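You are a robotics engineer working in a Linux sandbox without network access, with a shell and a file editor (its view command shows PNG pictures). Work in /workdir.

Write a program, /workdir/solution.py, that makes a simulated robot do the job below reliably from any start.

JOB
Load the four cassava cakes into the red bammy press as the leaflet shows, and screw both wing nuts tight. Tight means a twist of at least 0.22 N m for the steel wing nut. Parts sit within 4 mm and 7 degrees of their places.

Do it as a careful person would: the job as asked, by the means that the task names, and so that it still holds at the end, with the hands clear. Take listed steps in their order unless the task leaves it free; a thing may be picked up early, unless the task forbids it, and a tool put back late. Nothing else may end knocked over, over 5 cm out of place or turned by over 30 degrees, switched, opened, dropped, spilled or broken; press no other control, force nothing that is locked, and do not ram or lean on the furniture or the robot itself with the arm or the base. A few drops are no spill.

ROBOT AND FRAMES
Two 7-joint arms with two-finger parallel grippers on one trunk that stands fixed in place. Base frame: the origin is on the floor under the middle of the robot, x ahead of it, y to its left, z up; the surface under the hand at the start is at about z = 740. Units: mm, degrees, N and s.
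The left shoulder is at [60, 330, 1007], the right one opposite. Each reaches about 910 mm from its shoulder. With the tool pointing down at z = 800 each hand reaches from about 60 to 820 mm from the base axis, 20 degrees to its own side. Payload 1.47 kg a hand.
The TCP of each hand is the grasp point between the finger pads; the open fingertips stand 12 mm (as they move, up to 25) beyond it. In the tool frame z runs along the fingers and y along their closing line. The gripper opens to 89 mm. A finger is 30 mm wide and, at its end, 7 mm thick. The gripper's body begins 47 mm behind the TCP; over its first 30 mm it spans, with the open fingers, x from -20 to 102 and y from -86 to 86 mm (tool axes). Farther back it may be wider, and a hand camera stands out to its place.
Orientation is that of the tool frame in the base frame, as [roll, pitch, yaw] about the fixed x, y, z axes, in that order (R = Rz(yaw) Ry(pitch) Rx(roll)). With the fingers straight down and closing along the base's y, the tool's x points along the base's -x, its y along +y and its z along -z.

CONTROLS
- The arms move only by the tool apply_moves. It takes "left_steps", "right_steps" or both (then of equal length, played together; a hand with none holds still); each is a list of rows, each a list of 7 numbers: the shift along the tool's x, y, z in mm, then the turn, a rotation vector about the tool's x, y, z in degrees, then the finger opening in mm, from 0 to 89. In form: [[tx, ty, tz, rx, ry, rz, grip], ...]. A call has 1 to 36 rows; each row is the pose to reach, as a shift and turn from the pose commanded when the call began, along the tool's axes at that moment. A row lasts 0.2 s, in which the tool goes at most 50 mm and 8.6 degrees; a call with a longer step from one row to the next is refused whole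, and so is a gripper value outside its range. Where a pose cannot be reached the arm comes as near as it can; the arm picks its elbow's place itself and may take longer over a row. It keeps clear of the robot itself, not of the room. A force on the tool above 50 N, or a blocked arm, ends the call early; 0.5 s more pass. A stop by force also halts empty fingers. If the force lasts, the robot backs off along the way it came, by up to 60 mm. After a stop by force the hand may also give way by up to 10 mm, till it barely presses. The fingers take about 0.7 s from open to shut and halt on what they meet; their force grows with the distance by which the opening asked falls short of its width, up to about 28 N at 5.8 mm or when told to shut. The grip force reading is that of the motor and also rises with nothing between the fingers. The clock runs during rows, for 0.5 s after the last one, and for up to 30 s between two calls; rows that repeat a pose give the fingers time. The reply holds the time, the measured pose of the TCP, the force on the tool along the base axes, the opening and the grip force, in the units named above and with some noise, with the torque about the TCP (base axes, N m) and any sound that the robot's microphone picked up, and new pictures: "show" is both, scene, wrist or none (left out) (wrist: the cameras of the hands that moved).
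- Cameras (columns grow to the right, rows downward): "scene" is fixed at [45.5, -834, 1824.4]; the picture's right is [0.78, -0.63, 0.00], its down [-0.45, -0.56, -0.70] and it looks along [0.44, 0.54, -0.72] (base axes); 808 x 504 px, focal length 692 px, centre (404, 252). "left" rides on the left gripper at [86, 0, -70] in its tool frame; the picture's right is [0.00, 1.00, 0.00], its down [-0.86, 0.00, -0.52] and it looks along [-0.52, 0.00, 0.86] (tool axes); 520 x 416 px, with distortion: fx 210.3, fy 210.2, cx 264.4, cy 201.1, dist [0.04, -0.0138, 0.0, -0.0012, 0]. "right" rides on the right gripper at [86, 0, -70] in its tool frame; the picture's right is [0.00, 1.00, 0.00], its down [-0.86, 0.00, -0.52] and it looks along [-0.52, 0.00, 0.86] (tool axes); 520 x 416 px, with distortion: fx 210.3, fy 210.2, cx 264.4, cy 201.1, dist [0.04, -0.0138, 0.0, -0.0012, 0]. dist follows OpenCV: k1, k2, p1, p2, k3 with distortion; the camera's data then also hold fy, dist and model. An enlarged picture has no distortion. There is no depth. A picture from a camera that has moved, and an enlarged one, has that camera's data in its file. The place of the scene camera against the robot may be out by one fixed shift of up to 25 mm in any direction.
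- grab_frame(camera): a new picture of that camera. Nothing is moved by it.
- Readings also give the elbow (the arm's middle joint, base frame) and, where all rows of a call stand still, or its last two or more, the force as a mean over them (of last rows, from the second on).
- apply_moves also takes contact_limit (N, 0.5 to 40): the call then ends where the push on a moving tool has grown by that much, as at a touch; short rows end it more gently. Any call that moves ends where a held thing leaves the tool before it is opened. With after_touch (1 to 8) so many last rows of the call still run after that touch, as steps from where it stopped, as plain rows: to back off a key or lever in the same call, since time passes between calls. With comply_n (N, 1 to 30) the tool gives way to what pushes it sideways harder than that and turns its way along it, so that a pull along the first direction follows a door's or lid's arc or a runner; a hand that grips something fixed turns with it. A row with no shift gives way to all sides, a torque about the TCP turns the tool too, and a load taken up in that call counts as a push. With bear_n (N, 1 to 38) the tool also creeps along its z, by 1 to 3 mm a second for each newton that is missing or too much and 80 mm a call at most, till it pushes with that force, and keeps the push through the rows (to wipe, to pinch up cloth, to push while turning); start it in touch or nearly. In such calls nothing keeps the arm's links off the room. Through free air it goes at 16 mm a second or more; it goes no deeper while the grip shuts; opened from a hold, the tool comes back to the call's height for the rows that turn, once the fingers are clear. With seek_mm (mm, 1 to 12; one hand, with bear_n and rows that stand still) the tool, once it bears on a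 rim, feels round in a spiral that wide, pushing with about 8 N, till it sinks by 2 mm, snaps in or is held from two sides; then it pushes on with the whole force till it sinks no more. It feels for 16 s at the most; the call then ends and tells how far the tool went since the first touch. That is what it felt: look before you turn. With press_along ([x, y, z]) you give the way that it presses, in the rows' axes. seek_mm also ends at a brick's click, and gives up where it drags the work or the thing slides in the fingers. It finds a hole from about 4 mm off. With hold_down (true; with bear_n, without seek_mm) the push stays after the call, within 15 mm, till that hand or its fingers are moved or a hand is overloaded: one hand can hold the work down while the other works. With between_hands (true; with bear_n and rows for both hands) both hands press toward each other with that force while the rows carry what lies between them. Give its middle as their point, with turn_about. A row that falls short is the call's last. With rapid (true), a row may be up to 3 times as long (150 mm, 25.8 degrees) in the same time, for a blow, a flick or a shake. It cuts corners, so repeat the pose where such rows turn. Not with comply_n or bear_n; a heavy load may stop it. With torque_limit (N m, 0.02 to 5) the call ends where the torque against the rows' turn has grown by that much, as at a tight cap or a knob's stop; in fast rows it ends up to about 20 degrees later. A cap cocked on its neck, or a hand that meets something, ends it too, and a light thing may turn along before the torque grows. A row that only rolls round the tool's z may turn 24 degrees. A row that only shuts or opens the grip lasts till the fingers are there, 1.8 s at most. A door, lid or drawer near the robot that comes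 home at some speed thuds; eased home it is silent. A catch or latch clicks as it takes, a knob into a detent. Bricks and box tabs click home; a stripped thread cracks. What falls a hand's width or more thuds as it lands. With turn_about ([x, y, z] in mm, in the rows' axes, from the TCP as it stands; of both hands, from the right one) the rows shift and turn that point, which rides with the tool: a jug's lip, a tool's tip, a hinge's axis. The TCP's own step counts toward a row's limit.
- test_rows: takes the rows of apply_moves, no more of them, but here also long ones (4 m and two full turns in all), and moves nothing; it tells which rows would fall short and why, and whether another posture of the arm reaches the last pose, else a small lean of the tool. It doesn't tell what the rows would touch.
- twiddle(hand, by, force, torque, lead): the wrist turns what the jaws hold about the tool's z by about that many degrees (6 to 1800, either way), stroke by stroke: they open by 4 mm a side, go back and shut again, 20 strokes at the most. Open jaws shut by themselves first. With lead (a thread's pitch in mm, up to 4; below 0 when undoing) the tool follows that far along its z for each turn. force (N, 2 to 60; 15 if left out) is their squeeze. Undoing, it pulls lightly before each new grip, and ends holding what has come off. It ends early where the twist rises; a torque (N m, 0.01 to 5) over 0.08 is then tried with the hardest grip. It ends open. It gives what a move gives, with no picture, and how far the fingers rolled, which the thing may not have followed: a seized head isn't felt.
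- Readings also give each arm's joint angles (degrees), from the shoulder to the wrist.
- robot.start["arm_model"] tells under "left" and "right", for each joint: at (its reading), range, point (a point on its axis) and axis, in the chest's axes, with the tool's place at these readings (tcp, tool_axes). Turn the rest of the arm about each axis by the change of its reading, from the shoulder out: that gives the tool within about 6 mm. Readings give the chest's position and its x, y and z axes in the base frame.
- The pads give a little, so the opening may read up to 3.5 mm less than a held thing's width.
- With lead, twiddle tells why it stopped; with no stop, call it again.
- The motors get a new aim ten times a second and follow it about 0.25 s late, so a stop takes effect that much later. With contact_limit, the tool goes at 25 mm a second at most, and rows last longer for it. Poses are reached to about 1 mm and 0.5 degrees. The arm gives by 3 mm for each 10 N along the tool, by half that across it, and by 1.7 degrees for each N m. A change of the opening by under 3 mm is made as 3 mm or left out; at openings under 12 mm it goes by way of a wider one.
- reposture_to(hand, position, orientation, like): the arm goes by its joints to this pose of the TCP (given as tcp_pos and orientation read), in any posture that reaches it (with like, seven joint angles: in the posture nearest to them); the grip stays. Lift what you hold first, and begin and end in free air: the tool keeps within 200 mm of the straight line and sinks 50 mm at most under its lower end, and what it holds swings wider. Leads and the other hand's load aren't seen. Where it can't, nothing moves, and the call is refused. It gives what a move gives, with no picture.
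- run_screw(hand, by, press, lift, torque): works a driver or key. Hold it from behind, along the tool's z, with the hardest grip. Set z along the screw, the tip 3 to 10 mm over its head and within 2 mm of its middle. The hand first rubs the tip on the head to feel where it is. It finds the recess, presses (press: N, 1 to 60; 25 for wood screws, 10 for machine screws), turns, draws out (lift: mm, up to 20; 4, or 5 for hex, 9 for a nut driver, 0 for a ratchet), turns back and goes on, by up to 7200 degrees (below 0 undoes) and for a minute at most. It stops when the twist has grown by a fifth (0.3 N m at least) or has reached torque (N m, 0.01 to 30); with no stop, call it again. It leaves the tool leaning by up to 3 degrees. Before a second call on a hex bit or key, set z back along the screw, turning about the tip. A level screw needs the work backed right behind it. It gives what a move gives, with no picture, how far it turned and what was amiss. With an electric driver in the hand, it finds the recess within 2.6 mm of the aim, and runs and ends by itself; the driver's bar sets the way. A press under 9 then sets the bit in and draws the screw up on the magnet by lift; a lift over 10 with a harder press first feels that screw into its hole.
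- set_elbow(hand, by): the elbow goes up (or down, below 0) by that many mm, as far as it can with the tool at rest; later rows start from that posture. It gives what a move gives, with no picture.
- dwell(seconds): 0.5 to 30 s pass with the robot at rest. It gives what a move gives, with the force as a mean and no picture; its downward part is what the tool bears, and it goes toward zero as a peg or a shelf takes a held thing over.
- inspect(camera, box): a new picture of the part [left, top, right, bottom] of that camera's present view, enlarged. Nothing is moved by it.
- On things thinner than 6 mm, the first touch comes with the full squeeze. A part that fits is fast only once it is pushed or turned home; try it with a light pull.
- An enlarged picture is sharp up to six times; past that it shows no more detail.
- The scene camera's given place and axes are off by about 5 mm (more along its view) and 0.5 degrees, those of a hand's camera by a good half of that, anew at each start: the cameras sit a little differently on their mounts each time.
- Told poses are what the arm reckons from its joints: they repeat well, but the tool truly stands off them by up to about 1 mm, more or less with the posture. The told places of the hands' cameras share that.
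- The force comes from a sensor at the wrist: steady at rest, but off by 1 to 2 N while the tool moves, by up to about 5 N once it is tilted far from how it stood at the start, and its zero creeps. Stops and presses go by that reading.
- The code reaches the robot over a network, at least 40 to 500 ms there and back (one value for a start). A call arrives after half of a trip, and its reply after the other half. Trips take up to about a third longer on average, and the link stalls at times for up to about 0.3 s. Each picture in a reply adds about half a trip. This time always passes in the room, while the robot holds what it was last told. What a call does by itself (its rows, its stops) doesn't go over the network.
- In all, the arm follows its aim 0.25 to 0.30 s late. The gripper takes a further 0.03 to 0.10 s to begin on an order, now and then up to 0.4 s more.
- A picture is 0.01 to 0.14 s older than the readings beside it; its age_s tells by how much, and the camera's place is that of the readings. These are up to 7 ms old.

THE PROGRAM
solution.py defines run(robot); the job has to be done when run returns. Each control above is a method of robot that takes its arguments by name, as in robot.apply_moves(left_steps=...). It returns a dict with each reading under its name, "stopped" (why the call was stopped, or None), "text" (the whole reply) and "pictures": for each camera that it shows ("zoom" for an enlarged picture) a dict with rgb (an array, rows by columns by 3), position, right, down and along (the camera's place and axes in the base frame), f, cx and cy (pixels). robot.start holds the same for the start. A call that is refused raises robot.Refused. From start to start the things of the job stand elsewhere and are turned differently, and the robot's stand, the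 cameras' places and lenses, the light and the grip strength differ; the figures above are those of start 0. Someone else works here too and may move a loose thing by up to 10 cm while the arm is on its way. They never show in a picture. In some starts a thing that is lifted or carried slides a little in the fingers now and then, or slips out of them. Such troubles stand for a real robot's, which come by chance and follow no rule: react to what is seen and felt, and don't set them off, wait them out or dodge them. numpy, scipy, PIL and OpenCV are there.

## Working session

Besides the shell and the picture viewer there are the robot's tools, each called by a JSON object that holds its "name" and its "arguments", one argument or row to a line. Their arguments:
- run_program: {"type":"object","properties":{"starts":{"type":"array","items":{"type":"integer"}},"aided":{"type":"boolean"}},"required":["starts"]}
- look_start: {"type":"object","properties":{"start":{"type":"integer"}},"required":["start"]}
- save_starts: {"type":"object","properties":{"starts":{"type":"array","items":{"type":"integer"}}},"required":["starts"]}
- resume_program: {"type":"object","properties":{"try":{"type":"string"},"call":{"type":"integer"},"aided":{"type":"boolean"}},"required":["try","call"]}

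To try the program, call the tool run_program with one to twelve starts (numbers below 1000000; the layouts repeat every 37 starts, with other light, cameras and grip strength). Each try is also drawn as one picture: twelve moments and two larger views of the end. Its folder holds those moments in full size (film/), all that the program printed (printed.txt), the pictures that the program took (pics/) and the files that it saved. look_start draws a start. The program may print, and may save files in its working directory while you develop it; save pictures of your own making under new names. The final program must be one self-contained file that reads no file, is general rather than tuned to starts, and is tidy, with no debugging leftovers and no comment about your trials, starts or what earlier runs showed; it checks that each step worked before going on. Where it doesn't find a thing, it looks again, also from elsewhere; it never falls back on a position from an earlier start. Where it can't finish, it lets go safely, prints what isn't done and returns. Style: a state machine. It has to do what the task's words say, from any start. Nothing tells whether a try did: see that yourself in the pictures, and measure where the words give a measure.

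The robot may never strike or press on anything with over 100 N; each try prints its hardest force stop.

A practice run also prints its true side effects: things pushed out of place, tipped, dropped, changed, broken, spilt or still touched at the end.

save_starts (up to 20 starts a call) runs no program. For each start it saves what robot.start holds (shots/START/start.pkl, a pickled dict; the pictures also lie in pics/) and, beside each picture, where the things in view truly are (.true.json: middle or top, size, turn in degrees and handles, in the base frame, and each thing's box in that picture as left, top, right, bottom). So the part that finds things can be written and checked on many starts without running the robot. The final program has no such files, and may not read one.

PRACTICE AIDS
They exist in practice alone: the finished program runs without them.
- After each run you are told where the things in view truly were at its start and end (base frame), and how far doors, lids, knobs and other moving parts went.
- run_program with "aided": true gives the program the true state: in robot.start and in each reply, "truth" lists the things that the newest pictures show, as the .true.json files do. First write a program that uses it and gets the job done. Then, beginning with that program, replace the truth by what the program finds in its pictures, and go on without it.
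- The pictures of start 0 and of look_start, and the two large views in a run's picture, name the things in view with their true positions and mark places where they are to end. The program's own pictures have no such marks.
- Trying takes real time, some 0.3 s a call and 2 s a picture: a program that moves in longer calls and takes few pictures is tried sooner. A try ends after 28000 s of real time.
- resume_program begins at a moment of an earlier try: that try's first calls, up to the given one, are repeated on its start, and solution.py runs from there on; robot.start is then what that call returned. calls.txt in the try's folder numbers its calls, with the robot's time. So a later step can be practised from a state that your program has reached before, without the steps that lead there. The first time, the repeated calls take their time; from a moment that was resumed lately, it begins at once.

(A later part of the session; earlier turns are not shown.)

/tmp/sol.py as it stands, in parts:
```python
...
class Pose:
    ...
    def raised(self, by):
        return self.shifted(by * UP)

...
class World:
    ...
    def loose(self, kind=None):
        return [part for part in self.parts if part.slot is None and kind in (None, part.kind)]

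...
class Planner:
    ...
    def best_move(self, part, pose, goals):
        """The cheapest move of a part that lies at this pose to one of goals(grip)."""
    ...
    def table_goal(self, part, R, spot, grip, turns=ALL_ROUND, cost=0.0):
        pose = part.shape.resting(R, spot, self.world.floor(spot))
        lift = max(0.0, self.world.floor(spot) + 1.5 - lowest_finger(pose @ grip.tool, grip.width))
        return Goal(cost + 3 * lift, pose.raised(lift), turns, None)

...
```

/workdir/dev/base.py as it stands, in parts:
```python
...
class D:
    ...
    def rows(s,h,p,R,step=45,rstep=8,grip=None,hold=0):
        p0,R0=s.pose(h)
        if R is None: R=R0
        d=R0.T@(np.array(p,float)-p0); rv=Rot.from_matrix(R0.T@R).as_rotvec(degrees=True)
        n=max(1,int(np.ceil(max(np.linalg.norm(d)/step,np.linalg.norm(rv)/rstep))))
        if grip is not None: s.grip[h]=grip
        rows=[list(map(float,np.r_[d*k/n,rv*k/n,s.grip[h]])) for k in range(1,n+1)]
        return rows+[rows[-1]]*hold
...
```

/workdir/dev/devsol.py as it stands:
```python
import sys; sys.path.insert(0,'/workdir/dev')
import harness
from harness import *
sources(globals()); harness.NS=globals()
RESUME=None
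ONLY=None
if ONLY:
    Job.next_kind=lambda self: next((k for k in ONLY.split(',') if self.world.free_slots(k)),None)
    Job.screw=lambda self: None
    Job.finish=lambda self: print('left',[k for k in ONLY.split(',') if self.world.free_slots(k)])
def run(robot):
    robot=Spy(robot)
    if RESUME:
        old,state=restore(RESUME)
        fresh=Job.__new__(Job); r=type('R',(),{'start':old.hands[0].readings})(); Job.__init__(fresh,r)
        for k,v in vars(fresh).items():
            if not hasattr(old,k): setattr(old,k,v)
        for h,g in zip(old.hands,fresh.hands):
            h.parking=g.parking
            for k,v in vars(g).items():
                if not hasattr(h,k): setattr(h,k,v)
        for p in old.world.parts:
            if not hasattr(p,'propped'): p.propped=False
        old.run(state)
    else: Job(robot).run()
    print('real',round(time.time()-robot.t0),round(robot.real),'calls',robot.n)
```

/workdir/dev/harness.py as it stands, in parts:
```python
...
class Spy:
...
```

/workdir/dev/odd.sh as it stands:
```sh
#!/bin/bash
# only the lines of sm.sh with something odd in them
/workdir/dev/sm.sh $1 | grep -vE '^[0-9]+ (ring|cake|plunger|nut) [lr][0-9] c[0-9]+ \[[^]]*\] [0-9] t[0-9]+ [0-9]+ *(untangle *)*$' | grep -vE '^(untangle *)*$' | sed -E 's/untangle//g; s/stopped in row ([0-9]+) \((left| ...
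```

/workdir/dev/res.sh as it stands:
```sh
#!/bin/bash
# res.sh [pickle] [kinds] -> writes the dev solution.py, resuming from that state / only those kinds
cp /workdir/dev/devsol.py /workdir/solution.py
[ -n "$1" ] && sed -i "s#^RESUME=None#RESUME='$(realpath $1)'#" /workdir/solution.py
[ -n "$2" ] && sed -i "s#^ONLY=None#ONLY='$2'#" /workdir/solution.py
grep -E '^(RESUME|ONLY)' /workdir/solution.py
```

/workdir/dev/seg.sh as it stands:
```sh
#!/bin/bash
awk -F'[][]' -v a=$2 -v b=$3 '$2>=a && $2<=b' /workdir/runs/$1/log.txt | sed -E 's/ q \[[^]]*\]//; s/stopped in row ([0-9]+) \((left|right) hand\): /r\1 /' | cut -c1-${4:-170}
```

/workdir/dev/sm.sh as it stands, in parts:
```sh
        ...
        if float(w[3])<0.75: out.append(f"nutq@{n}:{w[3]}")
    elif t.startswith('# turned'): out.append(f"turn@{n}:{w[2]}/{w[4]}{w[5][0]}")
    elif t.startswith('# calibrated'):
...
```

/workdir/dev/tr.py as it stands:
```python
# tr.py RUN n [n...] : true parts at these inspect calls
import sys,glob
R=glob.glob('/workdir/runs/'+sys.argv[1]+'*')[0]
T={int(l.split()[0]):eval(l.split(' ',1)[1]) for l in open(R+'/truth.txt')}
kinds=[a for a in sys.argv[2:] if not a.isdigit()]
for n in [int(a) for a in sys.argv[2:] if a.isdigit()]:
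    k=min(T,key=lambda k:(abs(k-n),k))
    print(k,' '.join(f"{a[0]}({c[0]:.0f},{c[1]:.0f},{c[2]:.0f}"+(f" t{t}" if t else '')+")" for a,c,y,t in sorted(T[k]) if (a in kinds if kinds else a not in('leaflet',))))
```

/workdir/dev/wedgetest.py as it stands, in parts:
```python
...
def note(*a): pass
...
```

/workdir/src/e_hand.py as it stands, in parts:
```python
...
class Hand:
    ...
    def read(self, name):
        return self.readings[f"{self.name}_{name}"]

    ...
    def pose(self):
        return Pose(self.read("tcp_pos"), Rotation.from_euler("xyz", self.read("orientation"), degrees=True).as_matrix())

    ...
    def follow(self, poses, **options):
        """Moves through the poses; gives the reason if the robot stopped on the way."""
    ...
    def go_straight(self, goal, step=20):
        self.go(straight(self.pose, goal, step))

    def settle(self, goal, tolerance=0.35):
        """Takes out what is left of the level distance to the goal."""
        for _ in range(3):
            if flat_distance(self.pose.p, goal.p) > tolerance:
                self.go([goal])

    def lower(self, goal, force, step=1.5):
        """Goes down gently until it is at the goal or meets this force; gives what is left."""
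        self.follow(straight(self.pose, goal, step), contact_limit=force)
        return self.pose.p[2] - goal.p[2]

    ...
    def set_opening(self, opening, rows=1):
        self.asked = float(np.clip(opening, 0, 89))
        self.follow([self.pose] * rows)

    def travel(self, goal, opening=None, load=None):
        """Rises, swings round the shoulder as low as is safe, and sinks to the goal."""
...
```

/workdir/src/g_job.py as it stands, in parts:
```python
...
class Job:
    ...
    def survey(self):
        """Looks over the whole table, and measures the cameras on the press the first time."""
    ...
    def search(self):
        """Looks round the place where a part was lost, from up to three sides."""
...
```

```bash
cd /workdir; for s in 129 152 79 113 164; do echo "== $s"; grep -E "# (nut|turned)|== (screw|tighten|ease|review)" runs/031_start$s/log.txt | sed -E 's/real [0-9]+//; s/# nut ([01]) ([0-9.]+) [0-9]+ \[ *[-0-9.]+ +[-0-9.]+ +([0-9.]+) *\].*/n\1=\3/; s/^\[[0-9]+\] //; s/# turned//' | tr '\n' ' ' | sed 's/==/\n/g'; echo; done
```

```text
== 129

 screw  n0=845.47  2100 of 2095 False n0=839.28 n1=846.65  626 of 620 False n1=844.04 n0=838.33  280 of 382 True n0=838.41 
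 tighten  n1=844.05  89 of 2319 True n1=843.76 
 tighten  n0=838.21  24 of 636 True n0=838.13 
 ease  n0=837.88  759 of 753 False n0=839.87 
 tighten  n1=844.05  493 of 1407 True n1=842.86 
 tighten  n0=839.77  869 of 1086 True n0=837.71 
 tighten  n1=842.46  27 of 1861 True n1=842.95 
 review  
== 152

 screw  n0=846.23  2318 of 2313 False n0=838.69 n1=846.11  469 of 464 False n1=845.4 n0=838.3  89 of 376 True n0=838.11 
 tighten  n1=845.97  111 of 2871 True n1=845.22 
 tighten  n0=838.18  24 of 628 True n0=838.63 
 ease  n0=838.51  579 of 574 False n0=839.25 
 tighten  n1=844.15  646 of 1613 True n1=843.6 
 tighten  n0=840.2  559 of 1209 True n0=838.33 
 tighten  n1=843.1  27 of 2046 True n1=842.9 
 review  
== 79

 screw  n1=845.74  2176 of 2171 False n1=838.8 n0=846.  436 of 431 False n0=843.71 n1=838.23  301 of 355 True n1=838.01 
 tighten  n0=843.97  413 of 2296 True n0=842.87 
 tighten  n1=838.73  25 of 786 True n1=838.44 
 ease  n1=838.26  652 of 646 False n1=840.53 
 tighten  n0=842.62  185 of 801 True n0=842.52 
 tighten  n1=839.98  869 of 1147 True n1=837.68 
 tighten  n0=841.25  27 of 1513 True n0=842.47 
 review  
== 113

 screw  n0=845.94  2234 of 2229 False n0=839.12 n1=846.14  476 of 471 False n1=844.64 n0=839.62  122 of 754 True n0=838.31 
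 tighten  n1=844.69  421 of 2504 True n1=844.11 
 tighten  n0=837.94  24 of 559 True n0=838.4 
 ease  n0=838.31  637 of 632 False n0=841.12 
 tighten  n1=843.35  912 of 907 False n1=840.35 
 tighten  n0=840.59  277 of 272 False n0=839.02 
 tighten  n1=840.2  520 of 542 True n1=839.21 
 tighten  n0=838.57  213 of 741 True n0=838.75 
 tighten  n1=839.96  27 of 1141 True n1=839.88 
 review  
== 164

 screw  n0=845.8  2194 of 2189 False n0=838.1 n1=846.55  596 of 591 False n1=843.67 n0=838.53  165 of 439 True n0=838.41 
 tighten  n1=843.37  92 of 2122 True n1=843.74 
 tighten  n0=837.76  24 of 506 True n0=838.22 
 ease  n0=837.34  916 of 910 False n0=841.01 
 tighten  n1=844.3  1187 of 1182 False n1=839.51 
 tighten  n0=840.58  516 of 511 False n0=838.53 
 tighten  n1=839.77  440 of 560 True n1=839.02 
 tighten  n0=839.45  254 of 993 True n0=838.96 
 tighten  n1=838.66  25 of 766 True n1=839.25 
 review  
```

```bash
cd /workdir; dev/odd.sh 031 | cut -c1-260 | grep -v "turn@" | head -120
```

```text
== /workdir/runs/031_start113
34 missing [] 
34 ring l3 c13 [681 167 758 ] 0 t0 0 pick@36:[0, 3, 0] 
49 ring l2 c15 [574 272 758 ] 0 t5 5 pick@53:[0, 0, 0]False 
53 ring l2 c12 [533 232 758 ] 0 t5 5 pick@55:[0, 0, 0]False 
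69 ring r0 c13 [503 81 758 ] 0 t0 0 tgt@79:0.94,[-1.0, -2.5, -0.4] 
87 ring r1 c13 [418 190 758 ] 0 t0 0 @94 TROUBLE LEFT r7; SEARCH@96 slot@98:ring1,0.0 
98 missing [] 
98 ring r1 c14 [536 155 758 ] 0 t0 0 tgt@105:0.91,[-1.3, -2.4, -0.1] 
113 cake r3 c16 [558 -436 755 ] 0 t5 5 tgt@125:0.87,[-1.9, -2.1, 0.4] 
169 cake r2 c16 [592 -544 755 ] 0 t0 0 held@179:0.93,[0, -1, 3],0.4 tgt@179:0.88,[-2.0, -2.8, 0.5] 
214 plunger l2 c20 [744 118 760 ] 0 t10 10 @221 TROUBLE LEFT r5; SEARCH@223 tgt@225:0.0,[0.0, 0.0, 0.0] slot@225:plunger2,0.0 tgt@225:0.0,[0.0, 0.0, 0.0] slot@225:plunger3,0.0 
225 missing [] 
225 plunger l3 c19 [686 32 760 ] 0 t10 10 tgt@233:0.81,[1.6, 2.4, 0.1] lowered:@237[0.1, -0.9, 13.2] sought:@238[1.0, -0.0, -1.1] 
241 plunger lN c55 [697 169 756] 111 t45 47 @248 TROUBLE LEFT r29; SEARCH@250 tgt@252:0.0,[0.0, 0.0, 0.0] slot@252:plunger2,0.0 
252 missing [] 
252 plunger lN c44 [527 84 756 ] 112 t38 58 @256 TROUBLE the fingers met something on their way to the plunger; 
258 plunger lN c53 [527 85 756] 111 t45 47 pick@261:[0, 0, 0]False 
261 plunger lN c87 [525 88 756] 112 t38 58 held@272:0.87,[-4, -1, 1],14.5 @274 set down: left 0.1; 
277 plunger r2 c19 [543 157 760 ] 0 t10 10 pick@280:[-1, -3, 0] 
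291 bar r0 c19 [428 -227 749 ] 0 t0 0 @293 stud 0.5 20 [-2.17 -1.99 0. ]; @294 stud 0.9 70 [-1.35 -2.69 -0. ]; @305 wiggled: off [ 0.22 0.4 -0.96]; 
308 nut lN c48 [758 189 748] 92 t10 58 pick@311:[1, 4, 0] held@316:0.92,[-1, -1, 0],20.8 @318 set down: left -0.2; SEARCH@321 slot@323:nut0,0.0 slot@323:nut1,0.0 
323 missing ['nut'] slot@325:nut0,0.0 
325 missing ['nut'] slot@327:nut0,0.0 slot@327:nut1,0.0 
327 missing ['nut'] 
363 missing [] 
== /workdir/runs/031_start124
34 missing [] 
75 ring r0 c22 [610 207 758 ] 0 t20 20 held@82:0.9,[4, 0, 5],1.0 
220 bar r0 c18 [530 -152 749 ] 0 t0 0 @223 stud 1.0 20 [0.23 0.63 0. ]; @224 stud 0.8 69 [ 0.37 3.7 -0. ]; @241 wiggled: off [ 0.29 -0.33 -1.64]; slot@244:bar0,0.71 
256 nut lN c101 [853 143 748 ] 89 t45 12 held@265:0.85,[2, 0, -1],126.5 @267 set down: left 0.5; 
270 nut lN c112 [600 163 748] 91 t5 59 held@277:0.88,[-3, 0, 2],29.8 @279 set down: left 0.4; 
== /workdir/runs/031_start125
36 missing [] 
125 cake r3 c16 [670 -601 755 ] 0 t0 0 @133 TROUBLE the fingers missed the cake; SEARCH@135 tgt@137:0.0,[0.0, 0.0, 0.0] slot@137:cake0,0.0 tgt@137:0.0,[0.0, 0.0, 0.0] slot@137:cake3,0.0 
137 missing [] 
154 cake r0 c17 [593 -624 755 ] 0 t0 0 slot@172:cake0,0.82 
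227 bar r0 c21 [437 -226 749 ] 0 t0 0 @229 stud 1.0 20 [0.33 0.76 0. ]; @230 stud 0.91 70 [ 0.44 1.66 -0. ]; @244 wiggled: off [ 0.26 0.41 -1.82]; slot@247:bar0,0.7 
247 nut lN c148 [766 101 749 ] 88 t10 61 held@255:0.85,[0, 0, 0],37.7 @257 set down: left 0.5; 
260 nut l1 c3 [594 90 751 ] 0 t0 0 @267 TROUBLE the fingers missed the nut; SEARCH@269 slot@271:nut0,0.0 slot@271:nut1,0.0 
271 missing [] 
288 nut rN c141 [495 -470 749] 97 t5 61 
292 nut rN c56 [494 -470 749] 91 t5 58 held@301:0.84,[-1, 0, 2],26.3 @303 set down: left 0.6; 
== /workdir/runs/031_start129
36 missing [] 
36 ring r2 c13 [586 25 758 ] 0 t0 0 @43 TROUBLE LEFT r9; SEARCH@45 slot@47:ring0,0.0 slot@47:ring2,0.33 slot@47:ring3,0.31 
47 missing [] 
47 ring r3 c14 [564 4 758 ] 0 t0 0 @51 TROUBLE the fingers met something on their way to the ring; 
68 ring r2 c13 [564 5 758 ] 0 t0 0 pick@70:[0, 0, 0]False 
245 bar r0 c20 [406 -248 749 ] 0 t0 0 @248 stud 1.0 32 [-0.65 -0.97 -0. ]; @249 stud 0.95 40 [-0.53 -4.31 -0. ]; @260 wiggled: off [-0.3 0.01 -1.82]; slot@263:bar0,0.71 
279 nut lN c35 [490 -67 748] 89 t5 58 held@289:0.91,[-1, 0, -1],25.6 @291 set down: left 0.2; 
== /workdir/runs/031_start148
36 missing [] 
65 ring l1 c15 [708 250 758 ] 0 t5 5 @72 TROUBLE LEFT r5; SEARCH@74 slot@76:ring0,0.0 slot@76:ring1,0.0 
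76 missing [] 
90 ring lN c42 [730 284 765] 89 t5 58 held@98:0.95,[-1, 2, 1],27.1 @100 set down: left -0.1; 
103 ring l0 c20 [639 264 758 ] 0 t10 10 @113 TROUBLE LEFT r5; SEARCH@115 slot@117:ring0,0.0 
117 missing [] 
152 cake r1 c16 [615 -384 755 ] 0 t0 0 @159 TROUBLE the fingers missed the cake; SEARCH@161 tgt@163:0.0,[0.0, 0.0, 0.0] slot@163:cake1,0.0 tgt@163:0.0,[0.0, 0.0, 0.0] slot@163:cake2,0.0 tgt@163:0.0,[0.0, 0.0, 0.0] slot@163:cake3,0.0 
163 missing [] 
163 cake r1 c17 [615 -384 755 ] 0 t0 0 @170 TROUBLE the fingers missed the cake; SEARCH@172 tgt@174:0.0,[0.0, 0.0, 0.0] slot@174:cake1,0.0 tgt@174:0.0,[0.0, 0.0, 0.0] slot@174:cake2,0.0 tgt@174:0.0,[0.0, 0.0, 0.0] slot@174:cake3,0.0 
174 missing [] 
174 cake r3 c17 [615 -384 755 ] 0 t5 5 slot@193:cake3,0.82 
254 plunger r3 c20 [723 -33 760 ] 0 t10 10 @260 TROUBLE the fingers missed the plunger; SEARCH@262 slot@264:plunger2,0.38 slot@264:plunger3,0.35 
264 missing [] 
293 bar r0 c18 [468 -140 749 ] 0 t0 0 @296 stud 1.0 20 [-1.15 0.71 0. ]; @297 stud 0.93 54 [-1.37 -3.63 0. ]; @309 wiggled: off [ 0.05 -0.08 -1.78]; 
== /workdir/runs/031_start152
35 missing [] 
115 cake r0 c16 [690 -463 755 ] 0 t0 0 @123 TROUBLE the cake has left the fingers; SEARCH@125 slot@127:cake0,0.39 slot@127:cake1,0.42 tgt@127:0.0,[0.0, 0.0, 0.0] slot@127:cake3,0.0 
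127 missing [] 
159 cake r3 c16 [668 -539 755 ] 0 t0 0 slot@174:cake3,0.82 NUDGE@174 @178 nudged: height -0.6; 
232 bar r0 c19 [482 -94 749 ] 0 t0 0 @235 stud 1.0 20 [0.73 1.36 0. ]; @236 stud 0.92 71 [ 0.62 1.51 -0. ]; @250 wiggled: off [ 0.07 -0.38 -1.86]; 
269 nut lN c43 [539 183 749] 90 t5 58 held@280:0.82,[-2, -1, 0],26.6 @282 set down: left -0.1; 
== /workdir/runs/031_start154
33 missing [] 
82 ring r1 c13 [373 28 758 ] 0 t0 0 @88 TROUBLE LEFT r6; SEARCH@90 slot@92:ring1,0.0 
92 missing [] 
107 cake r3 c16 [620 -507 755 ] 0 t0 0 NUDGE@121 @125 nudged: height -0.4; 
127 cake r0 c16 [698 -520 755 ] 0 t0 0 NUDGE@143 @148 nudged: height -0.3; 
184 plunger r3 c20 [665 -311 760 ] 0 t10 10 held@192:0.83,[-1, 1, 4],1.9 
200 plunger r0 c19 [715 -136 760 ] 0 t10 10 held@207:0.82,[-1, 0, 5],1.6 
239 bar r0 c20 [467 -306 749 ] 0 t0 0 @243 stud 1.0 20 [-0.93 -0.55 0. ]; @244 stud 0.98 50 [-0.86 -4.23 -0. ]; @258 wiggled: off [-0.35 -0.63 -1.86]; slot@261:bar0,0.74 
273 nut rN c37 [485 -147 749] 89 t5 58 held@280:0.91,[0, -1, 1],27.1 @282 set down: left 0.4; 
== /workdir/runs/031_start157
35 missing [] 
61 ring l1 c20 [668 299 758 ] 0 t10 10 pick@64:[-2, -3, 0] 
94 cake r0 c16 [609 -498 755 ] 0 t0 0 NUDGE@114 @119 nudged: height -0.4; 
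121 cake r2 c16 [649 -393 755 ] 0 t0 0 tgt@131:0.86,[1.6, 2.3, 0.3] 
140 cake r3 c16 [575 -426 755 ] 0 t0 0 tgt@149:0.85,[1.6, 2.5, 0.2] NUDGE@157 @163 nudged: height -1.2; 
235 bar r0 c20 [440 -99 749 ] 0 t0 0 @237 stud 0.96 28 [ 1.83 2.21 -0. ]; @238 stud 0.93 42 [ 1.83 -2.82 0. ]; @252 wiggled: off [-0.01 0.07 -1.33]; 
255 nut lN c41 [682 209 749] 91 t5 58 held@263:0.87,[-2, 1, 1],26.1 @265 set down: left 0.5; 
283 nut rN c85 [748 -317 748] 91 t0 58 held@293:0.92,[1, 0, 2],31.8 @295 set down: left 0.1; 
== /workdir/runs/031_start160
34 missing [] 
132 cake r0 c16 [502 -584 755 ] 0 t0 0 @140 TROUBLE the fingers missed the cake; SEARCH@142 tgt@144:0.0,[0.0, 0.0, 0.0] slot@144:cake0,0.0 tgt@144:0.0,[0.0, 0.0, 0.0] slot@144:cake3,0.0 
144 missing [] 
144 cake r3 c12 [545 -518 768] 23 t0 23 pick@146:[-1, -2, -12] 
146 cake r3 c17 [543 -516 755 ] 0 t0 0 slot@164:cake3,0.39 NUDGE@164 @170 nudged: height 15.2; @173 nudged: height -0.4; 
253 bar r0 c20 [465 -231 749 ] 0 t0 0 @255 stud 1.0 20 [ 1.68 -0.1 0. ]; @256 stud 0.98 44 [ 1.54 -3.59 0. ]; @267 wiggled: off [ 0.07 0.21 -2.16]; slot@270:bar0,0.74 
286 nut lN c79 [716 -4 749] 90 t10 22 held@295:0.9,[-1, 1, 1],121.3 @297 set down: left -0.3; 
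300 nut lN c112 [592 92 748] 91 t5 59 held@307:0.91,[-1, 2, 0],30.0 @309 set down: left 0.3; 
== /workdir/runs/031_start164
34 missing [] 
132 cake r1 c16 [618 -511 755 ] 0 t0 0 @141 TROUBLE LEFT r2; SEARCH@143 tgt@145:0.0,[0.0, 0.0, 0.0] slot@145:cake1,0.0 tgt@145:0.0,[0.0, 0.0, 0.0] slot@145:cake3,0.0 
145 missing [] 
145 cake r3 c16 [618 -511 755 ] 0 t5 5 held@154:0.75,[-2, 0, 3],1.3 
247 bar r0 c20 [451 -42 749 ] 0 t0 0 @250 stud 1.0 20 [-0.85 -0.9 0. ]; @251 stud 1.0 40 [-0.88 -1.71 -0. ]; @262 wiggled: off [ 0.23 1.23 -1.47]; 
282 nut rN c56 [777 -408 749] 92 t10 58 held@291:0.89,[0, 0, 2],21.3 @293 set down: left 0.3; 
== /workdir/runs/031_start165
36 missing [] 
69 ring r0 c13 [452 47 758 ] 0 t0 0 @76 TROUBLE the fingers missed the ring; SEARCH@78 slot@80:ring0,0.0 slot@80:ring1,0.0 
80 missing [] 
97 ring l1 c20 [710 321 758 ] 0 t10 10 @105 TROUBLE LEFT r6; SEARCH@107 slot@109:ring1,0.0 
109 missing [] 
124 cake r3 c16 [525 -487 755 ] 0 t0 0 NUDGE@141 @144 nudged: height -0.6; 
177 cake r0 c16 [458 -442 755 ] 0 t0 0 NUDGE@194 @197 nudged: height -0.4; 
258 bar r0 c20 [411 -185 749 ] 0 t0 0 @262 stud 1.0 20 [-1.11 -1.09 0. ]; @263 stud 0.9 70 [-1.08 -1.76 -0. ]; @277 wiggled: off [-0.18 -0.18 -2.1 ]; slot@280:bar0,0.73 
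280 nut lN c39 [502 268 749 ] 86 t0 58 pick@283:[7, -6, 0] 
283 nut lN c40 [507 264 749] 91 t5 58 held@290:0.89,[-2, -1, 0],25.5 @292 set down: left 0.2; 
310 nut rN c45 [685 -329 748] 91 t5 58 @318 TROUBLE LEFT r5; SEARCH@320 slot@322:nut0,0.4 
```

```bash
cd /workdir; dev/seg.sh 031_start148 154 184 170; python dev/tr.py 031_start148 155 163 166 174 177 cake | cut -c1-250; echo; dev/seg.sh 031_start125 128 134 170;  python dev/tr.py 031_start125 128 129 137 cake| cut -c1-250; dev/seg.sh 031_start160 135 141 170; python dev/tr.py 031_start160 135 136 144 146 cake | cut -c1-250
```

```text
[154] r inspect [127, 85, 397, 301]
[154] # pick shift [0.24 0.18 0.  ] [-0.  0.  0.] gap 10.1
[155] r apply 3  t356 [616.0, -383.9, 818.9] [179.8, 0.2, 89.8] F [-0.3, 0.2, -0.2] op 56.0 55.7 0.1 
[156] r apply 11 {'contact_limit': 6} t359 [615.8, -383.0, 776.7] [-179.9, 0.0, 90.1] F [-0.2, 0.1, -0.3] op 56.0 55.7 0.1 
[157] r apply 3  t360 [615.7, -382.9, 776.8] [-179.9, 0.0, 90.1] F [-0.3, 0.1, -0.2] op 45.0 45.6 0.0 
[158] r apply 3  t362 [615.7, -382.9, 776.8] [-179.9, 0.0, 90.1] F [-0.4, 0.1, -0.3] op 41.0 41.5 0.7 
[159] r apply 3  t364 [615.6, -382.9, 777.3] [180.0, 0.0, 90.1] F [-0.4, 0.1, -0.2] op 37.0 39.6 0.0 r3 the held thing left the tool; the commanded pose is now the measur
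[159] # TROUBLE the fingers missed the cake
[159] == recover real 389
[160] r apply 1  t365 [615.6, -382.9, 777.3] [180.0, 0.0, 90.1] F [-0.4, 0.1, -0.2] op 51.6 51.6 0.0 
[161] r apply 8  t367 [615.4, -382.8, 848.1] [180.0, 0.0, 90.1] F [-0.2, 0.0, -0.5] op 51.6 51.6 0.0 
[161] == search real 392
[162] r apply 4  t369 [616.8, -391.4, 900.8] [179.9, 0.1, 94.2] F [-0.2, 0.0, -0.1] op 89.0 88.8 0.1 
[163] r inspect [116, 46, 406, 278]
[163] # target 0.0 0 [0. 0. 0.]
[163] # in slot cake 1 0.0 0 [0. 0. 0.] lean 0.0
[163] # target 0.0 0 [0. 0. 0.]
[163] # in slot cake 2 0.0 0 [0. 0. 0.] lean 0.0
[163] # target 0.0 0 [0. 0. 0.]
[163] # in slot cake 3 0.0 0 [0. 0. 0.] lean 0.0
[163] # missing []
[163] == choose real 394
[163] # move cake right 1 17 [ 615.62 -384.35  755.  ] 0 tilt 0 0
[163] == fetch real 394
[164] r apply 10  t373 [615.6, -384.3, 846.2] [-179.8, 0.1, 140.1] F [0.0, 0.0, -0.1] op 56.0 55.7 0.0 
[165] r inspect [122, 81, 402, 305]
[165] # pick shift [0.1  0.46 0.  ] [-0. -0.  0.] gap 7.9
[166] r apply 3  t375 [615.4, -383.6, 819.4] [-179.9, -0.3, 140.1] F [-0.1, 0.2, 0.0] op 56.0 55.7 0.0 
[167] r apply 11 {'contact_limit': 6} t378 [616.0, -384.2, 777.1] [179.9, -0.1, 140.1] F [-0.2, -0.1, -0.2] op 56.0 55.7 0.1 
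[168] r apply 3  t380 [615.9, -384.2, 777.2] [179.9, -0.1, 140.1] F [-0.2, -0.1, -0.2] op 45.0 44.9 0.0 
[169] r apply 3  t381 [615.9, -384.2, 777.2] [179.9, -0.1, 140.1] F [-0.3, -0.2, -0.2] op 41.0 41.3 0.8 
[170] r apply 3  t383 [616.0, -384.4, 776.5] [179.9, -0.1, 140.1] F [-0.1, -0.2, -0.2] op 37.0 40.1 0.2 r3 the held thing left the tool; the commanded pose is now the mea
[170] # TROUBLE the fingers missed the cake
[170] == recover real 404
[171] r apply 1  t384 [615.9, -384.3, 776.7] [179.9, -0.1, 140.1] F [-0.2, -0.2, -0.3] op 52.1 51.6 0.0 
[172] r apply 8  t387 [615.7, -384.0, 846.3] [179.9, 0.0, 140.1] F [-0.1, -0.1, -0.3] op 52.1 51.6 0.0 
[172] == search real 406
[173] r apply 4  t389 [620.9, -390.0, 901.6] [179.8, 0.0, 134.4] F [0.2, 0.2, -0.2] op 89.0 88.3 0.1 
[174] r inspect [117, 46, 407, 278]
[174] # target 0.0 0 [0. 0. 0.]
[174] # in slot cake 1 0.0 0 [0. 0. 0.] lean 0.0
[174] # target 0.0 0 [0. 0. 0.]
[174] # in slot cake 2 0.0 0 [0. 0. 0.] lean 0.0
[174] # target 0.0 0 [0. 0. 0.]
[174] # in slot cake 3 0.0 0 [0. 0. 0.] lean 0.0
[174] # missing []
[174] == choose real 408
[174] # move cake right 3 17 [ 615.95 -384.26  755.  ] 0 tilt 5 5
[174] == fetch real 408
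[175] r apply 16  t394 [617.3, -383.0, 847.9] [-179.9, 5.2, 49.8] F [-0.1, 0.1, 0.2] op 56.0 55.7 0.0 
[176] r inspect [122, 73, 402, 297]
[176] # pick shift [-0.3  -0.15  0.  ] [-0.  0. -0.] gap 7.7
[177] r apply 3  t396 [615.8, -383.3, 819.7] [-179.9, 5.2, 50.3] F [-0.2, 0.2, -0.2] op 56.0 55.7 0.0 
[178] r apply 2  t397 [617.1, -383.0, 820.8] [-179.9, 4.7, 49.9] F [-0.4, 0.0, -0.3] op 56.0 55.7 0.0 
[179] r apply 11 {'contact_limit': 6} t400 [616.7, -383.8, 778.4] [179.6, 5.2, 49.8] F [-0.3, 0.1, -0.2] op 56.0 55.7 0.1 
[180] r apply 3  t402 [616.7, -383.8, 778.5] [179.6, 5.2, 49.8] F [-0.2, 0.1, -0.2] op 45.0 44.4 0.1 
[181] r apply 3  t403 [616.7, -383.8, 778.5] [179.6, 5.2, 49.8] F [-0.4, 0.1, -0.1] op 41.0 40.8 0.6 
[182] r apply 3  t405 [616.3, -383.9, 778.0] [179.6, 5.3, 49.8] F [-0.3, 0.1, -0.2] op 37.0 37.9 3.5 r3 the held thing left the tool; the commanded pose is now the measur
[182] == carry real 418
[183] r apply 21  t410 [594.8, 29.5, 855.4] [179.8, 4.8, 90.2] F [-0.2, 0.0, -0.5] op 37.0 37.9 3.0 
[183] == set_in real 423
[184] r inspect [152, 142, 372, 318]
[184] # held 0.95 96 [-0.7   0.34  0.42] lean 0.5
[184] # target 0.82 164 [-1.39  0.69  0.31]
154 c(592,-170,771) c(616,-384,755) c(696,-464,755) c(696,-384,755)
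163 c(592,-170,771) c(616,-384,755) c(696,-464,755) c(696,-384,755)
165 c(592,-170,771) c(616,-384,755) c(696,-464,755) c(696,-384,755)
174 c(592,-170,771) c(616,-384,755) c(696,-464,755) c(696,-384,755)
176 c(592,-170,771) c(616,-384,755) c(696,-464,755) c(696,-384,755)

[128] r apply 3  t271 [670.6, -600.5, 819.0] [179.8, 0.0, 100.0] F [-0.2, 0.0, -0.6] op 56.0 55.6 0.0 
[129] r apply 2  t272 [669.4, -601.4, 818.9] [179.8, 0.0, 100.0] F [-0.2, 0.1, -0.6] op 56.0 55.6 0.0 
[130] r apply 11 {'contact_limit': 6} t275 [669.9, -601.4, 776.8] [-179.7, 0.0, 100.0] F [-0.3, 0.0, -0.4] op 56.0 55.6 0.0 
[131] r apply 3  t277 [669.9, -601.4, 776.9] [-179.7, 0.0, 100.0] F [-0.2, -0.1, -0.4] op 45.0 44.9 0.0 
[132] r apply 3  t278 [669.9, -601.4, 777.0] [-179.7, 0.0, 100.0] F [-0.1, 0.0, -0.3] op 41.0 41.2 0.9 
[133] r apply 3  t280 [670.1, -601.4, 777.7] [-179.7, 0.0, 100.0] F [-0.2, 0.0, -0.5] op 37.0 39.6 0.0 r3 the held thing left the tool; the commanded pose is now the meas
[133] # TROUBLE the fingers missed the cake
[133] == recover real 302
[134] r apply 1  t281 [670.1, -601.5, 777.8] [-179.7, 0.0, 100.0] F [-0.1, 0.0, -0.5] op 51.6 51.6 0.0 
127 c(592,-245,771) c(593,-625,755) c(595,-179,771) c(670,-602,755)
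127 c(592,-245,771) c(593,-625,755) c(595,-179,771) c(670,-602,755)
137 c(592,-245,771) c(593,-625,755) c(595,-179,771) c(670,-602,755)
[135] r apply 3  t310 [503.7, -583.8, 818.7] [179.9, 0.0, 70.1] F [0.1, 0.8, 0.8] op 56.0 56.3 0.0 
[136] r apply 2  t312 [502.6, -584.7, 818.9] [179.9, 0.1, 70.1] F [0.2, 0.7, 0.3] op 56.0 56.3 0.0 
[137] r apply 11 {'contact_limit': 6} t315 [502.4, -583.9, 776.8] [180.0, 0.0, 69.6] F [0.2, 0.7, 0.3] op 56.0 56.3 0.0 
[138] r apply 3  t316 [502.5, -583.9, 776.7] [179.9, 0.0, 69.6] F [0.2, 0.6, 1.0] op 45.0 45.1 0.0 
[139] r apply 3  t318 [502.5, -584.0, 776.7] [179.9, 0.0, 69.6] F [0.3, 0.4, 0.9] op 41.0 41.1 0.1 
[140] r apply 3  t320 [502.5, -583.9, 776.7] [179.9, 0.0, 69.6] F [0.3, 0.5, 0.8] op 37.0 37.2 0.0 
[140] # TROUBLE the fingers missed the cake
[140] == recover real 355
[141] r apply 1  t321 [502.5, -584.0, 776.8] [179.9, 0.0, 69.6] F [0.2, 0.5, 0.8] op 49.2 49.3 0.1 
134 c(504,-585,755) c(579,-610,755) c(592,-246,771) c(593,-177,771)
134 c(504,-585,755) c(579,-610,755) c(592,-246,771) c(593,-177,771)
144 c(544,-516,755) c(579,-610,755) c(592,-246,771) c(593,-177,771)
146 c(544,-516,755) c(579,-610,755) c(592,-246,771) c(593,-177,771)
```

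```bash
cd /workdir; python - <<'P'
import glob,re,collections
C=collections.Counter(); rows=[]
for f in sorted(glob.glob('runs/02[7-9]*/log.txt')+glob.glob('runs/03*/log.txt')):
    L=[l for l in open(f) if ' apply ' in l]
    for a,b,c in zip(L,L[1:],L[2:]):
        ma=re.search(r'apply 3  .* op 41.0 (\S+) (\S+)',a); mb=re.search(r'apply 3  .* op 37.0 (\S+) (\S+)',b)
        if ma and mb:
            left='left the tool' in b; C[(f[5:8],left)]+=1
            rows.append((left,float(ma[1]),float(ma[2]),float(mb[1]),float(mb[2]),f[5:17],'left the tool' in a,'left the tool' in c))
print(C)
for r in rows:
    if r[0]: print(r)
import numpy as np
A=np.array([r[1:5] for r in rows if not r[0]]); print(A.mean(0),A.std(0),np.percentile(A[:,3],[0,1,5,50,95,100]))
print([r for r in rows if not r[0] and r[4]<1.3])
P
```

```text
Counter({('030', False): 208, ('030', True): 70, ('031', False): 35, ('028', False): 33, ('029', False): 24, ('028', True): 22, ('031', True): 19, ('029', True): 11})
(True, 41.1, 0.9, 38.1, 2.9, '028_start113', False, False)
(True, 41.1, 0.9, 38.1, 1.8, '028_start113', False, False)
(True, 41.1, 1.1, 38.4, 4.3, '028_start113', False, False)
(True, 41.6, 0.3, 38.1, 3.7, '028_start114', False, True)
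(True, 41.6, 0.4, 39.0, 0.0, '028_start114', False, False)
(True, 41.3, 0.6, 37.5, 1.7, '028_start117', False, False)
(True, 41.3, 0.7, 38.3, 4.5, '028_start117', False, False)
(True, 41.2, 0.8, 38.4, 3.5, '028_start125', False, False)
(True, 41.2, 0.8, 38.4, 4.4, '028_start125', False, False)
(True, 41.2, 1.6, 38.0, 2.8, '028_start125', False, False)
(True, 41.2, 0.5, 38.0, 2.0, '028_start125', False, False)
(True, 41.1, 0.6, 38.1, 2.9, '028_start127', False, False)
(True, 41.1, 0.4, 38.1, 1.4, '028_start127', False, False)
(True, 41.1, 0.4, 38.1, 3.4, '028_start127', False, False)
(True, 41.2, 0.3, 39.2, 4.8, '028_start152', False, False)
(True, 41.2, 0.4, 38.3, 3.4, '028_start152', False, False)
(True, 40.9, 0.0, 38.9, 4.2, '028_start152', False, False)
(True, 41.2, 0.9, 39.2, 4.8, '028_start152', False, False)
(True, 41.6, 0.9, 38.4, 4.0, '028_start159', False, False)
(True, 41.2, 0.6, 38.4, 4.3, '028_start159', False, False)
(True, 40.8, 0.1, 38.0, 2.2, '028_start159', False, False)
(True, 40.8, 0.0, 39.2, 1.0, '028_start159', False, False)
(True, 41.2, 0.5, 38.0, 1.6, '029_start125', False, False)
(True, 41.2, 0.9, 38.4, 4.1, '029_start125', False, False)
(True, 41.1, 0.9, 38.1, 3.1, '029_start127', False, False)
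(True, 41.2, 0.3, 40.0, 7.4, '029_start128', False, False)
(True, 41.2, 0.5, 40.0, 5.3, '029_start152', False, False)
(True, 41.6, 0.4, 39.2, 4.7, '029_start152', False, True)
(True, 41.2, 0.4, 38.0, 2.2, '029_start74/', False, False)
(True, 41.6, 0.0, 38.4, 2.6, '029_start84/', False, False)
(True, 41.2, 0.1, 38.8, 5.9, '029_start84/', False, False)
(True, 41.6, 0.7, 38.4, 4.5, '029_start85/', False, False)
(True, 41.3, 0.1, 37.1, 6.1, '029_start85/', False, False)
(True, 41.2, 1.0, 38.0, 3.9, '030_start125', False, False)
(True, 41.2, 0.3, 38.4, 4.2, '030_start125', False, False)
(True, 41.2, 0.4, 38.7, 3.3, '030_start125', False, True)
(True, 41.2, 0.4, 38.4, 3.4, '030_start125', False, False)
(True, 41.2, 0.1, 38.7, 4.1, '030_start125', False, True)
(True, 41.2, 1.0, 38.4, 4.1, '030_start125', False, False)
(True, 41.2, 0.4, 38.4, 3.6, '030_start125', False, False)
(True, 41.2, 0.6, 38.7, 5.2, '030_start125', False, False)
(True, 41.2, 0.2, 38.0, 2.7, '030_start125', False, False)
(True, 41.2, 0.7, 38.4, 3.8, '030_start125', False, False)
(True, 41.2, 0.1, 38.0, 2.5, '030_start125', False, False)
(True, 41.2, 0.7, 38.0, 2.6, '030_start125', False, False)
(True, 41.2, 0.0, 39.6, 2.2, '030_start125', False, False)
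(True, 41.2, 0.1, 38.4, 4.3, '030_start125', False, False)
(True, 41.2, 0.7, 38.4, 3.1, '030_start125', False, False)
(True, 41.2, 1.0, 38.4, 2.9, '030_start125', False, False)
(True, 40.8, 0.8, 38.0, 3.2, '030_start125', False, False)
(True, 41.1, 0.7, 38.1, 2.8, '030_start127', False, False)
(True, 40.7, 0.1, 37.6, 2.9, '030_start127', False, False)
(True, 41.1, 0.9, 38.5, 4.2, '030_start127', False, True)
(True, 40.7, 0.1, 38.7, 4.4, '030_start127', False, False)
(True, 41.1, 0.3, 38.1, 3.6, '030_start127', False, False)
(True, 41.1, 0.5, 38.5, 4.5, '030_start127', False, False)
(True, 41.1, 0.2, 38.7, 5.7, '030_start127', False, False)
(True, 40.7, 0.0, 37.6, 2.8, '030_start127', False, False)
(True, 40.8, 0.9, 38.4, 2.7, '030_start128', False, False)
(True, 41.2, 0.7, 38.4, 3.7, '030_start128', False, False)
(True, 41.2, 0.1, 38.7, 3.5, '030_start128', False, True)
(True, 41.2, 0.1, 38.4, 2.4, '030_start128', False, False)
(True, 41.6, 0.9, 38.4, 4.3, '030_start128', False, True)
(True, 40.8, 0.1, 38.0, 3.5, '030_start128', False, False)
(True, 41.2, 0.3, 38.9, 3.5, '030_start152', False, False)
(True, 41.2, 0.3, 38.9, 3.0, '030_start152', False, False)
(True, 41.2, 0.2, 38.9, 4.1, '030_start152', False, False)
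(True, 41.2, 0.0, 38.9, 4.6, '030_start152', False, False)
(True, 41.2, 0.2, 38.0, 1.6, '030_start152', False, False)
(True, 41.2, 0.0, 38.3, 1.5, '030_start152', False, True)
(True, 41.2, 0.0, 38.3, 4.0, '030_start152', False, True)
(True, 40.9, 0.0, 38.9, 5.6, '030_start152', False, False)
(True, 41.6, 0.7, 40.0, 0.7, '030_start152', False, False)
(True, 41.2, 0.5, 38.0, 2.6, '030_start152', False, False)
(True, 41.2, 0.0, 38.3, 4.2, '030_start152', False, False)
(True, 40.9, 0.0, 39.2, 3.9, '030_start152', False, False)
(True, 40.9, 0.3, 38.0, 3.3, '030_start152', False, False)
(True, 41.2, 0.1, 38.9, 4.8, '030_start152', False, False)
(True, 41.2, 0.1, 39.6, 0.9, '030_start152', False, False)
(True, 41.2, 0.6, 38.0, 2.6, '030_start74/', False, False)
(True, 40.3, 0.1, 37.7, 2.7, '030_start74/', False, False)
(True, 41.5, 0.1, 38.3, 5.3, '030_start74/', False, False)
(True, 40.9, 0.1, 38.3, 2.3, '030_start74/', False, True)
(True, 40.9, 0.0, 38.0, 2.7, '030_start74/', False, False)
(True, 41.3, 1.2, 37.8, 2.8, '030_start78/', False, False)
(True, 41.2, 0.1, 39.7, 0.5, '030_start81/', False, False)
(True, 41.6, 0.2, 38.4, 4.5, '030_start84/', False, False)
(True, 41.3, 0.8, 38.1, 1.6, '030_start85/', False, False)
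(True, 41.3, 0.1, 39.0, 5.8, '030_start85/', False, False)
(True, 40.6, 0.0, 38.1, 4.0, '030_start85/', False, False)
(True, 40.6, 0.5, 38.1, 2.9, '030_start85/', False, False)
(True, 40.3, 0.1, 38.1, 0.7, '030_start85/', False, False)
(True, 40.6, 0.6, 38.1, 3.0, '030_start85/', False, False)
(True, 40.6, 0.4, 38.4, 5.0, '030_start85/', False, False)
(True, 41.3, 0.0, 38.1, 2.1, '030_start85/', False, False)
(True, 41.3, 0.0, 38.4, 5.0, '030_start85/', False, False)
(True, 41.3, 0.1, 38.4, 5.0, '030_start85/', False, False)
(True, 41.3, 0.1, 39.7, 0.8, '030_start85/', False, False)
(True, 41.6, 0.0, 38.4, 1.3, '030_start85/', False, True)
(True, 40.6, 0.1, 38.1, 2.4, '030_start85/', False, False)
(True, 40.6, 0.6, 38.1, 2.4, '030_start85/', False, False)
(True, 40.6, 0.1, 38.4, 2.7, '030_start85/', False, True)
(True, 40.6, 0.1, 38.1, 2.5, '030_start85/', False, False)
(True, 41.1, 1.0, 38.1, 2.9, '031_start113', False, False)
(True, 41.1, 0.3, 38.1, 4.6, '031_start113', False, False)
(True, 41.2, 0.9, 38.0, 2.8, '031_start125', False, False)
(True, 41.2, 0.6, 38.0, 3.1, '031_start125', False, False)
(True, 41.2, 0.9, 39.6, 0.0, '031_start125', False, False)
(True, 40.4, 0.1, 38.0, 3.1, '031_start125', False, False)
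(True, 41.6, 0.6, 38.0, 1.8, '031_start125', False, False)
(True, 41.3, 1.1, 37.9, 2.8, '031_start148', False, False)
(True, 41.5, 0.7, 39.6, 0.0, '031_start148', False, False)
(True, 41.3, 0.8, 40.1, 0.2, '031_start148', False, False)
(True, 40.8, 0.6, 37.9, 3.5, '031_start148', False, False)
(True, 40.8, 0.2, 38.4, 4.4, '031_start148', False, False)
(True, 41.5, 0.1, 38.4, 3.6, '031_start148', False, False)
(True, 41.2, 0.1, 39.6, 4.6, '031_start152', False, False)
(True, 41.6, 0.6, 38.9, 3.5, '031_start152', False, False)
(True, 41.2, 0.0, 38.0, 3.0, '031_start152', False, False)
(True, 40.8, 0.9, 38.0, 3.3, '031_start164', False, False)
(True, 40.8, 1.1, 38.4, 3.6, '031_start164', False, False)
(True, 40.8, 0.6, 38.4, 3.5, '031_start164', False, True)
[41.09833333  0.43833333 37.56266667  2.631     ] [0.35406763 0.35557075 0.43520825 0.72319131] [0.  0.  1.6 2.7 3.6 4.4]
[(False, 40.4, 0.0, 36.4, 0.0, '028_start159', False, False), (False, 40.8, 0.0, 36.8, 0.0, '029_start125', False, False), (False, 41.1, 0.1, 37.2, 0.0, '029_start127', False, False), (False, 40.8, 0.0, 36.8, 0.0, '029_start128', False, False), (False, 40.9, 0.0, 36.8, 0.1, '029_start74/', False, False), (False, 41.3, 0.1, 37.1, 0.0, '029_start78/', False, False), (False, 40.9, 0.1, 36.8, 0.0, '029_start81/', False, False), (False, 40.4, 0.0, 36.4, 0.1, '029_start84/', False, False), (False, 40.8, 0.1, 36.8, 0.1, '030_start125', False, False), (False, 40.9, 0.0, 39.2, 0.1, '030_start152', False, False), (False, 41.1, 0.1, 37.2, 0.0, '031_start160', False, False)]
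```

```bash
cd /workdir; dev/res.sh; cat > dev/exp_close.py <<'P'


def EXP(job):
    k=int(abs(job.robot.start['right_tcp_pos'][0])*10)
    job.survey(); w=job.world; pl=job.planner; pl.hands=job.hands[:1]; hand=job.hands[0]; job.use(hand)
    S={'A':[(45,3),(41,3),(37,3)],'B':[(45,1),(37,3)],'C':[(37,3)],'D':[(44,1),(38,3)],'E':[(45,1),(35,3)],'F':[(45,1),(37,1)],'G':[(43,1),(40,1),(37,1)]}
    final=[None,33,30,26,0,None][k%6]; print('final',final)
    for n,part in enumerate(w.loose('cake')):
        pl.known={}
        m=pl.best_move(part,part.pose,lambda g:[pl.table_goal(part,part.pose.R,part.middle,g)])
        hand.travel(m.pick.raised(45),56); hand.settle(m.pick.raised(45),.7); hand.lower(m.pick,6,4)
        for rep in range(2):
          for v in 'ABCDEFG':
            st=[]
            for o,r in S[v]:
                hand.asked=o; st.append(bool(hand.follow([hand.pose]*r)))
            fs=[(hand.read('opening'),hand.read('gripper_force'))]
            for _ in range(3):
                st.append(bool(hand.follow([hand.pose]*2))); fs.append((hand.read('opening'),hand.read('gripper_force')))
            note('CLOSE',v,''.join('x' if s else '.' for s in st),fs)
            hand.set_opening(44); hand.set_opening(54); hand.go([m.pick])
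        if n==3 and final is not None:
            hand.set_opening(44); hand.set_opening(final,3); print('force',hand.read('opening'),hand.read('gripper_force')); hand.set_opening(54)
        hand.go_straight(m.pick.raised(60))
def run(robot):
    robot=Spy(robot)
    try: EXP(Job(robot))
    except Exception: print('END',traceback.format_exc()[-400:])
P
cat dev/exp_close.py >> solution.py
```

```text
RESUME=None
ONLY=None
```

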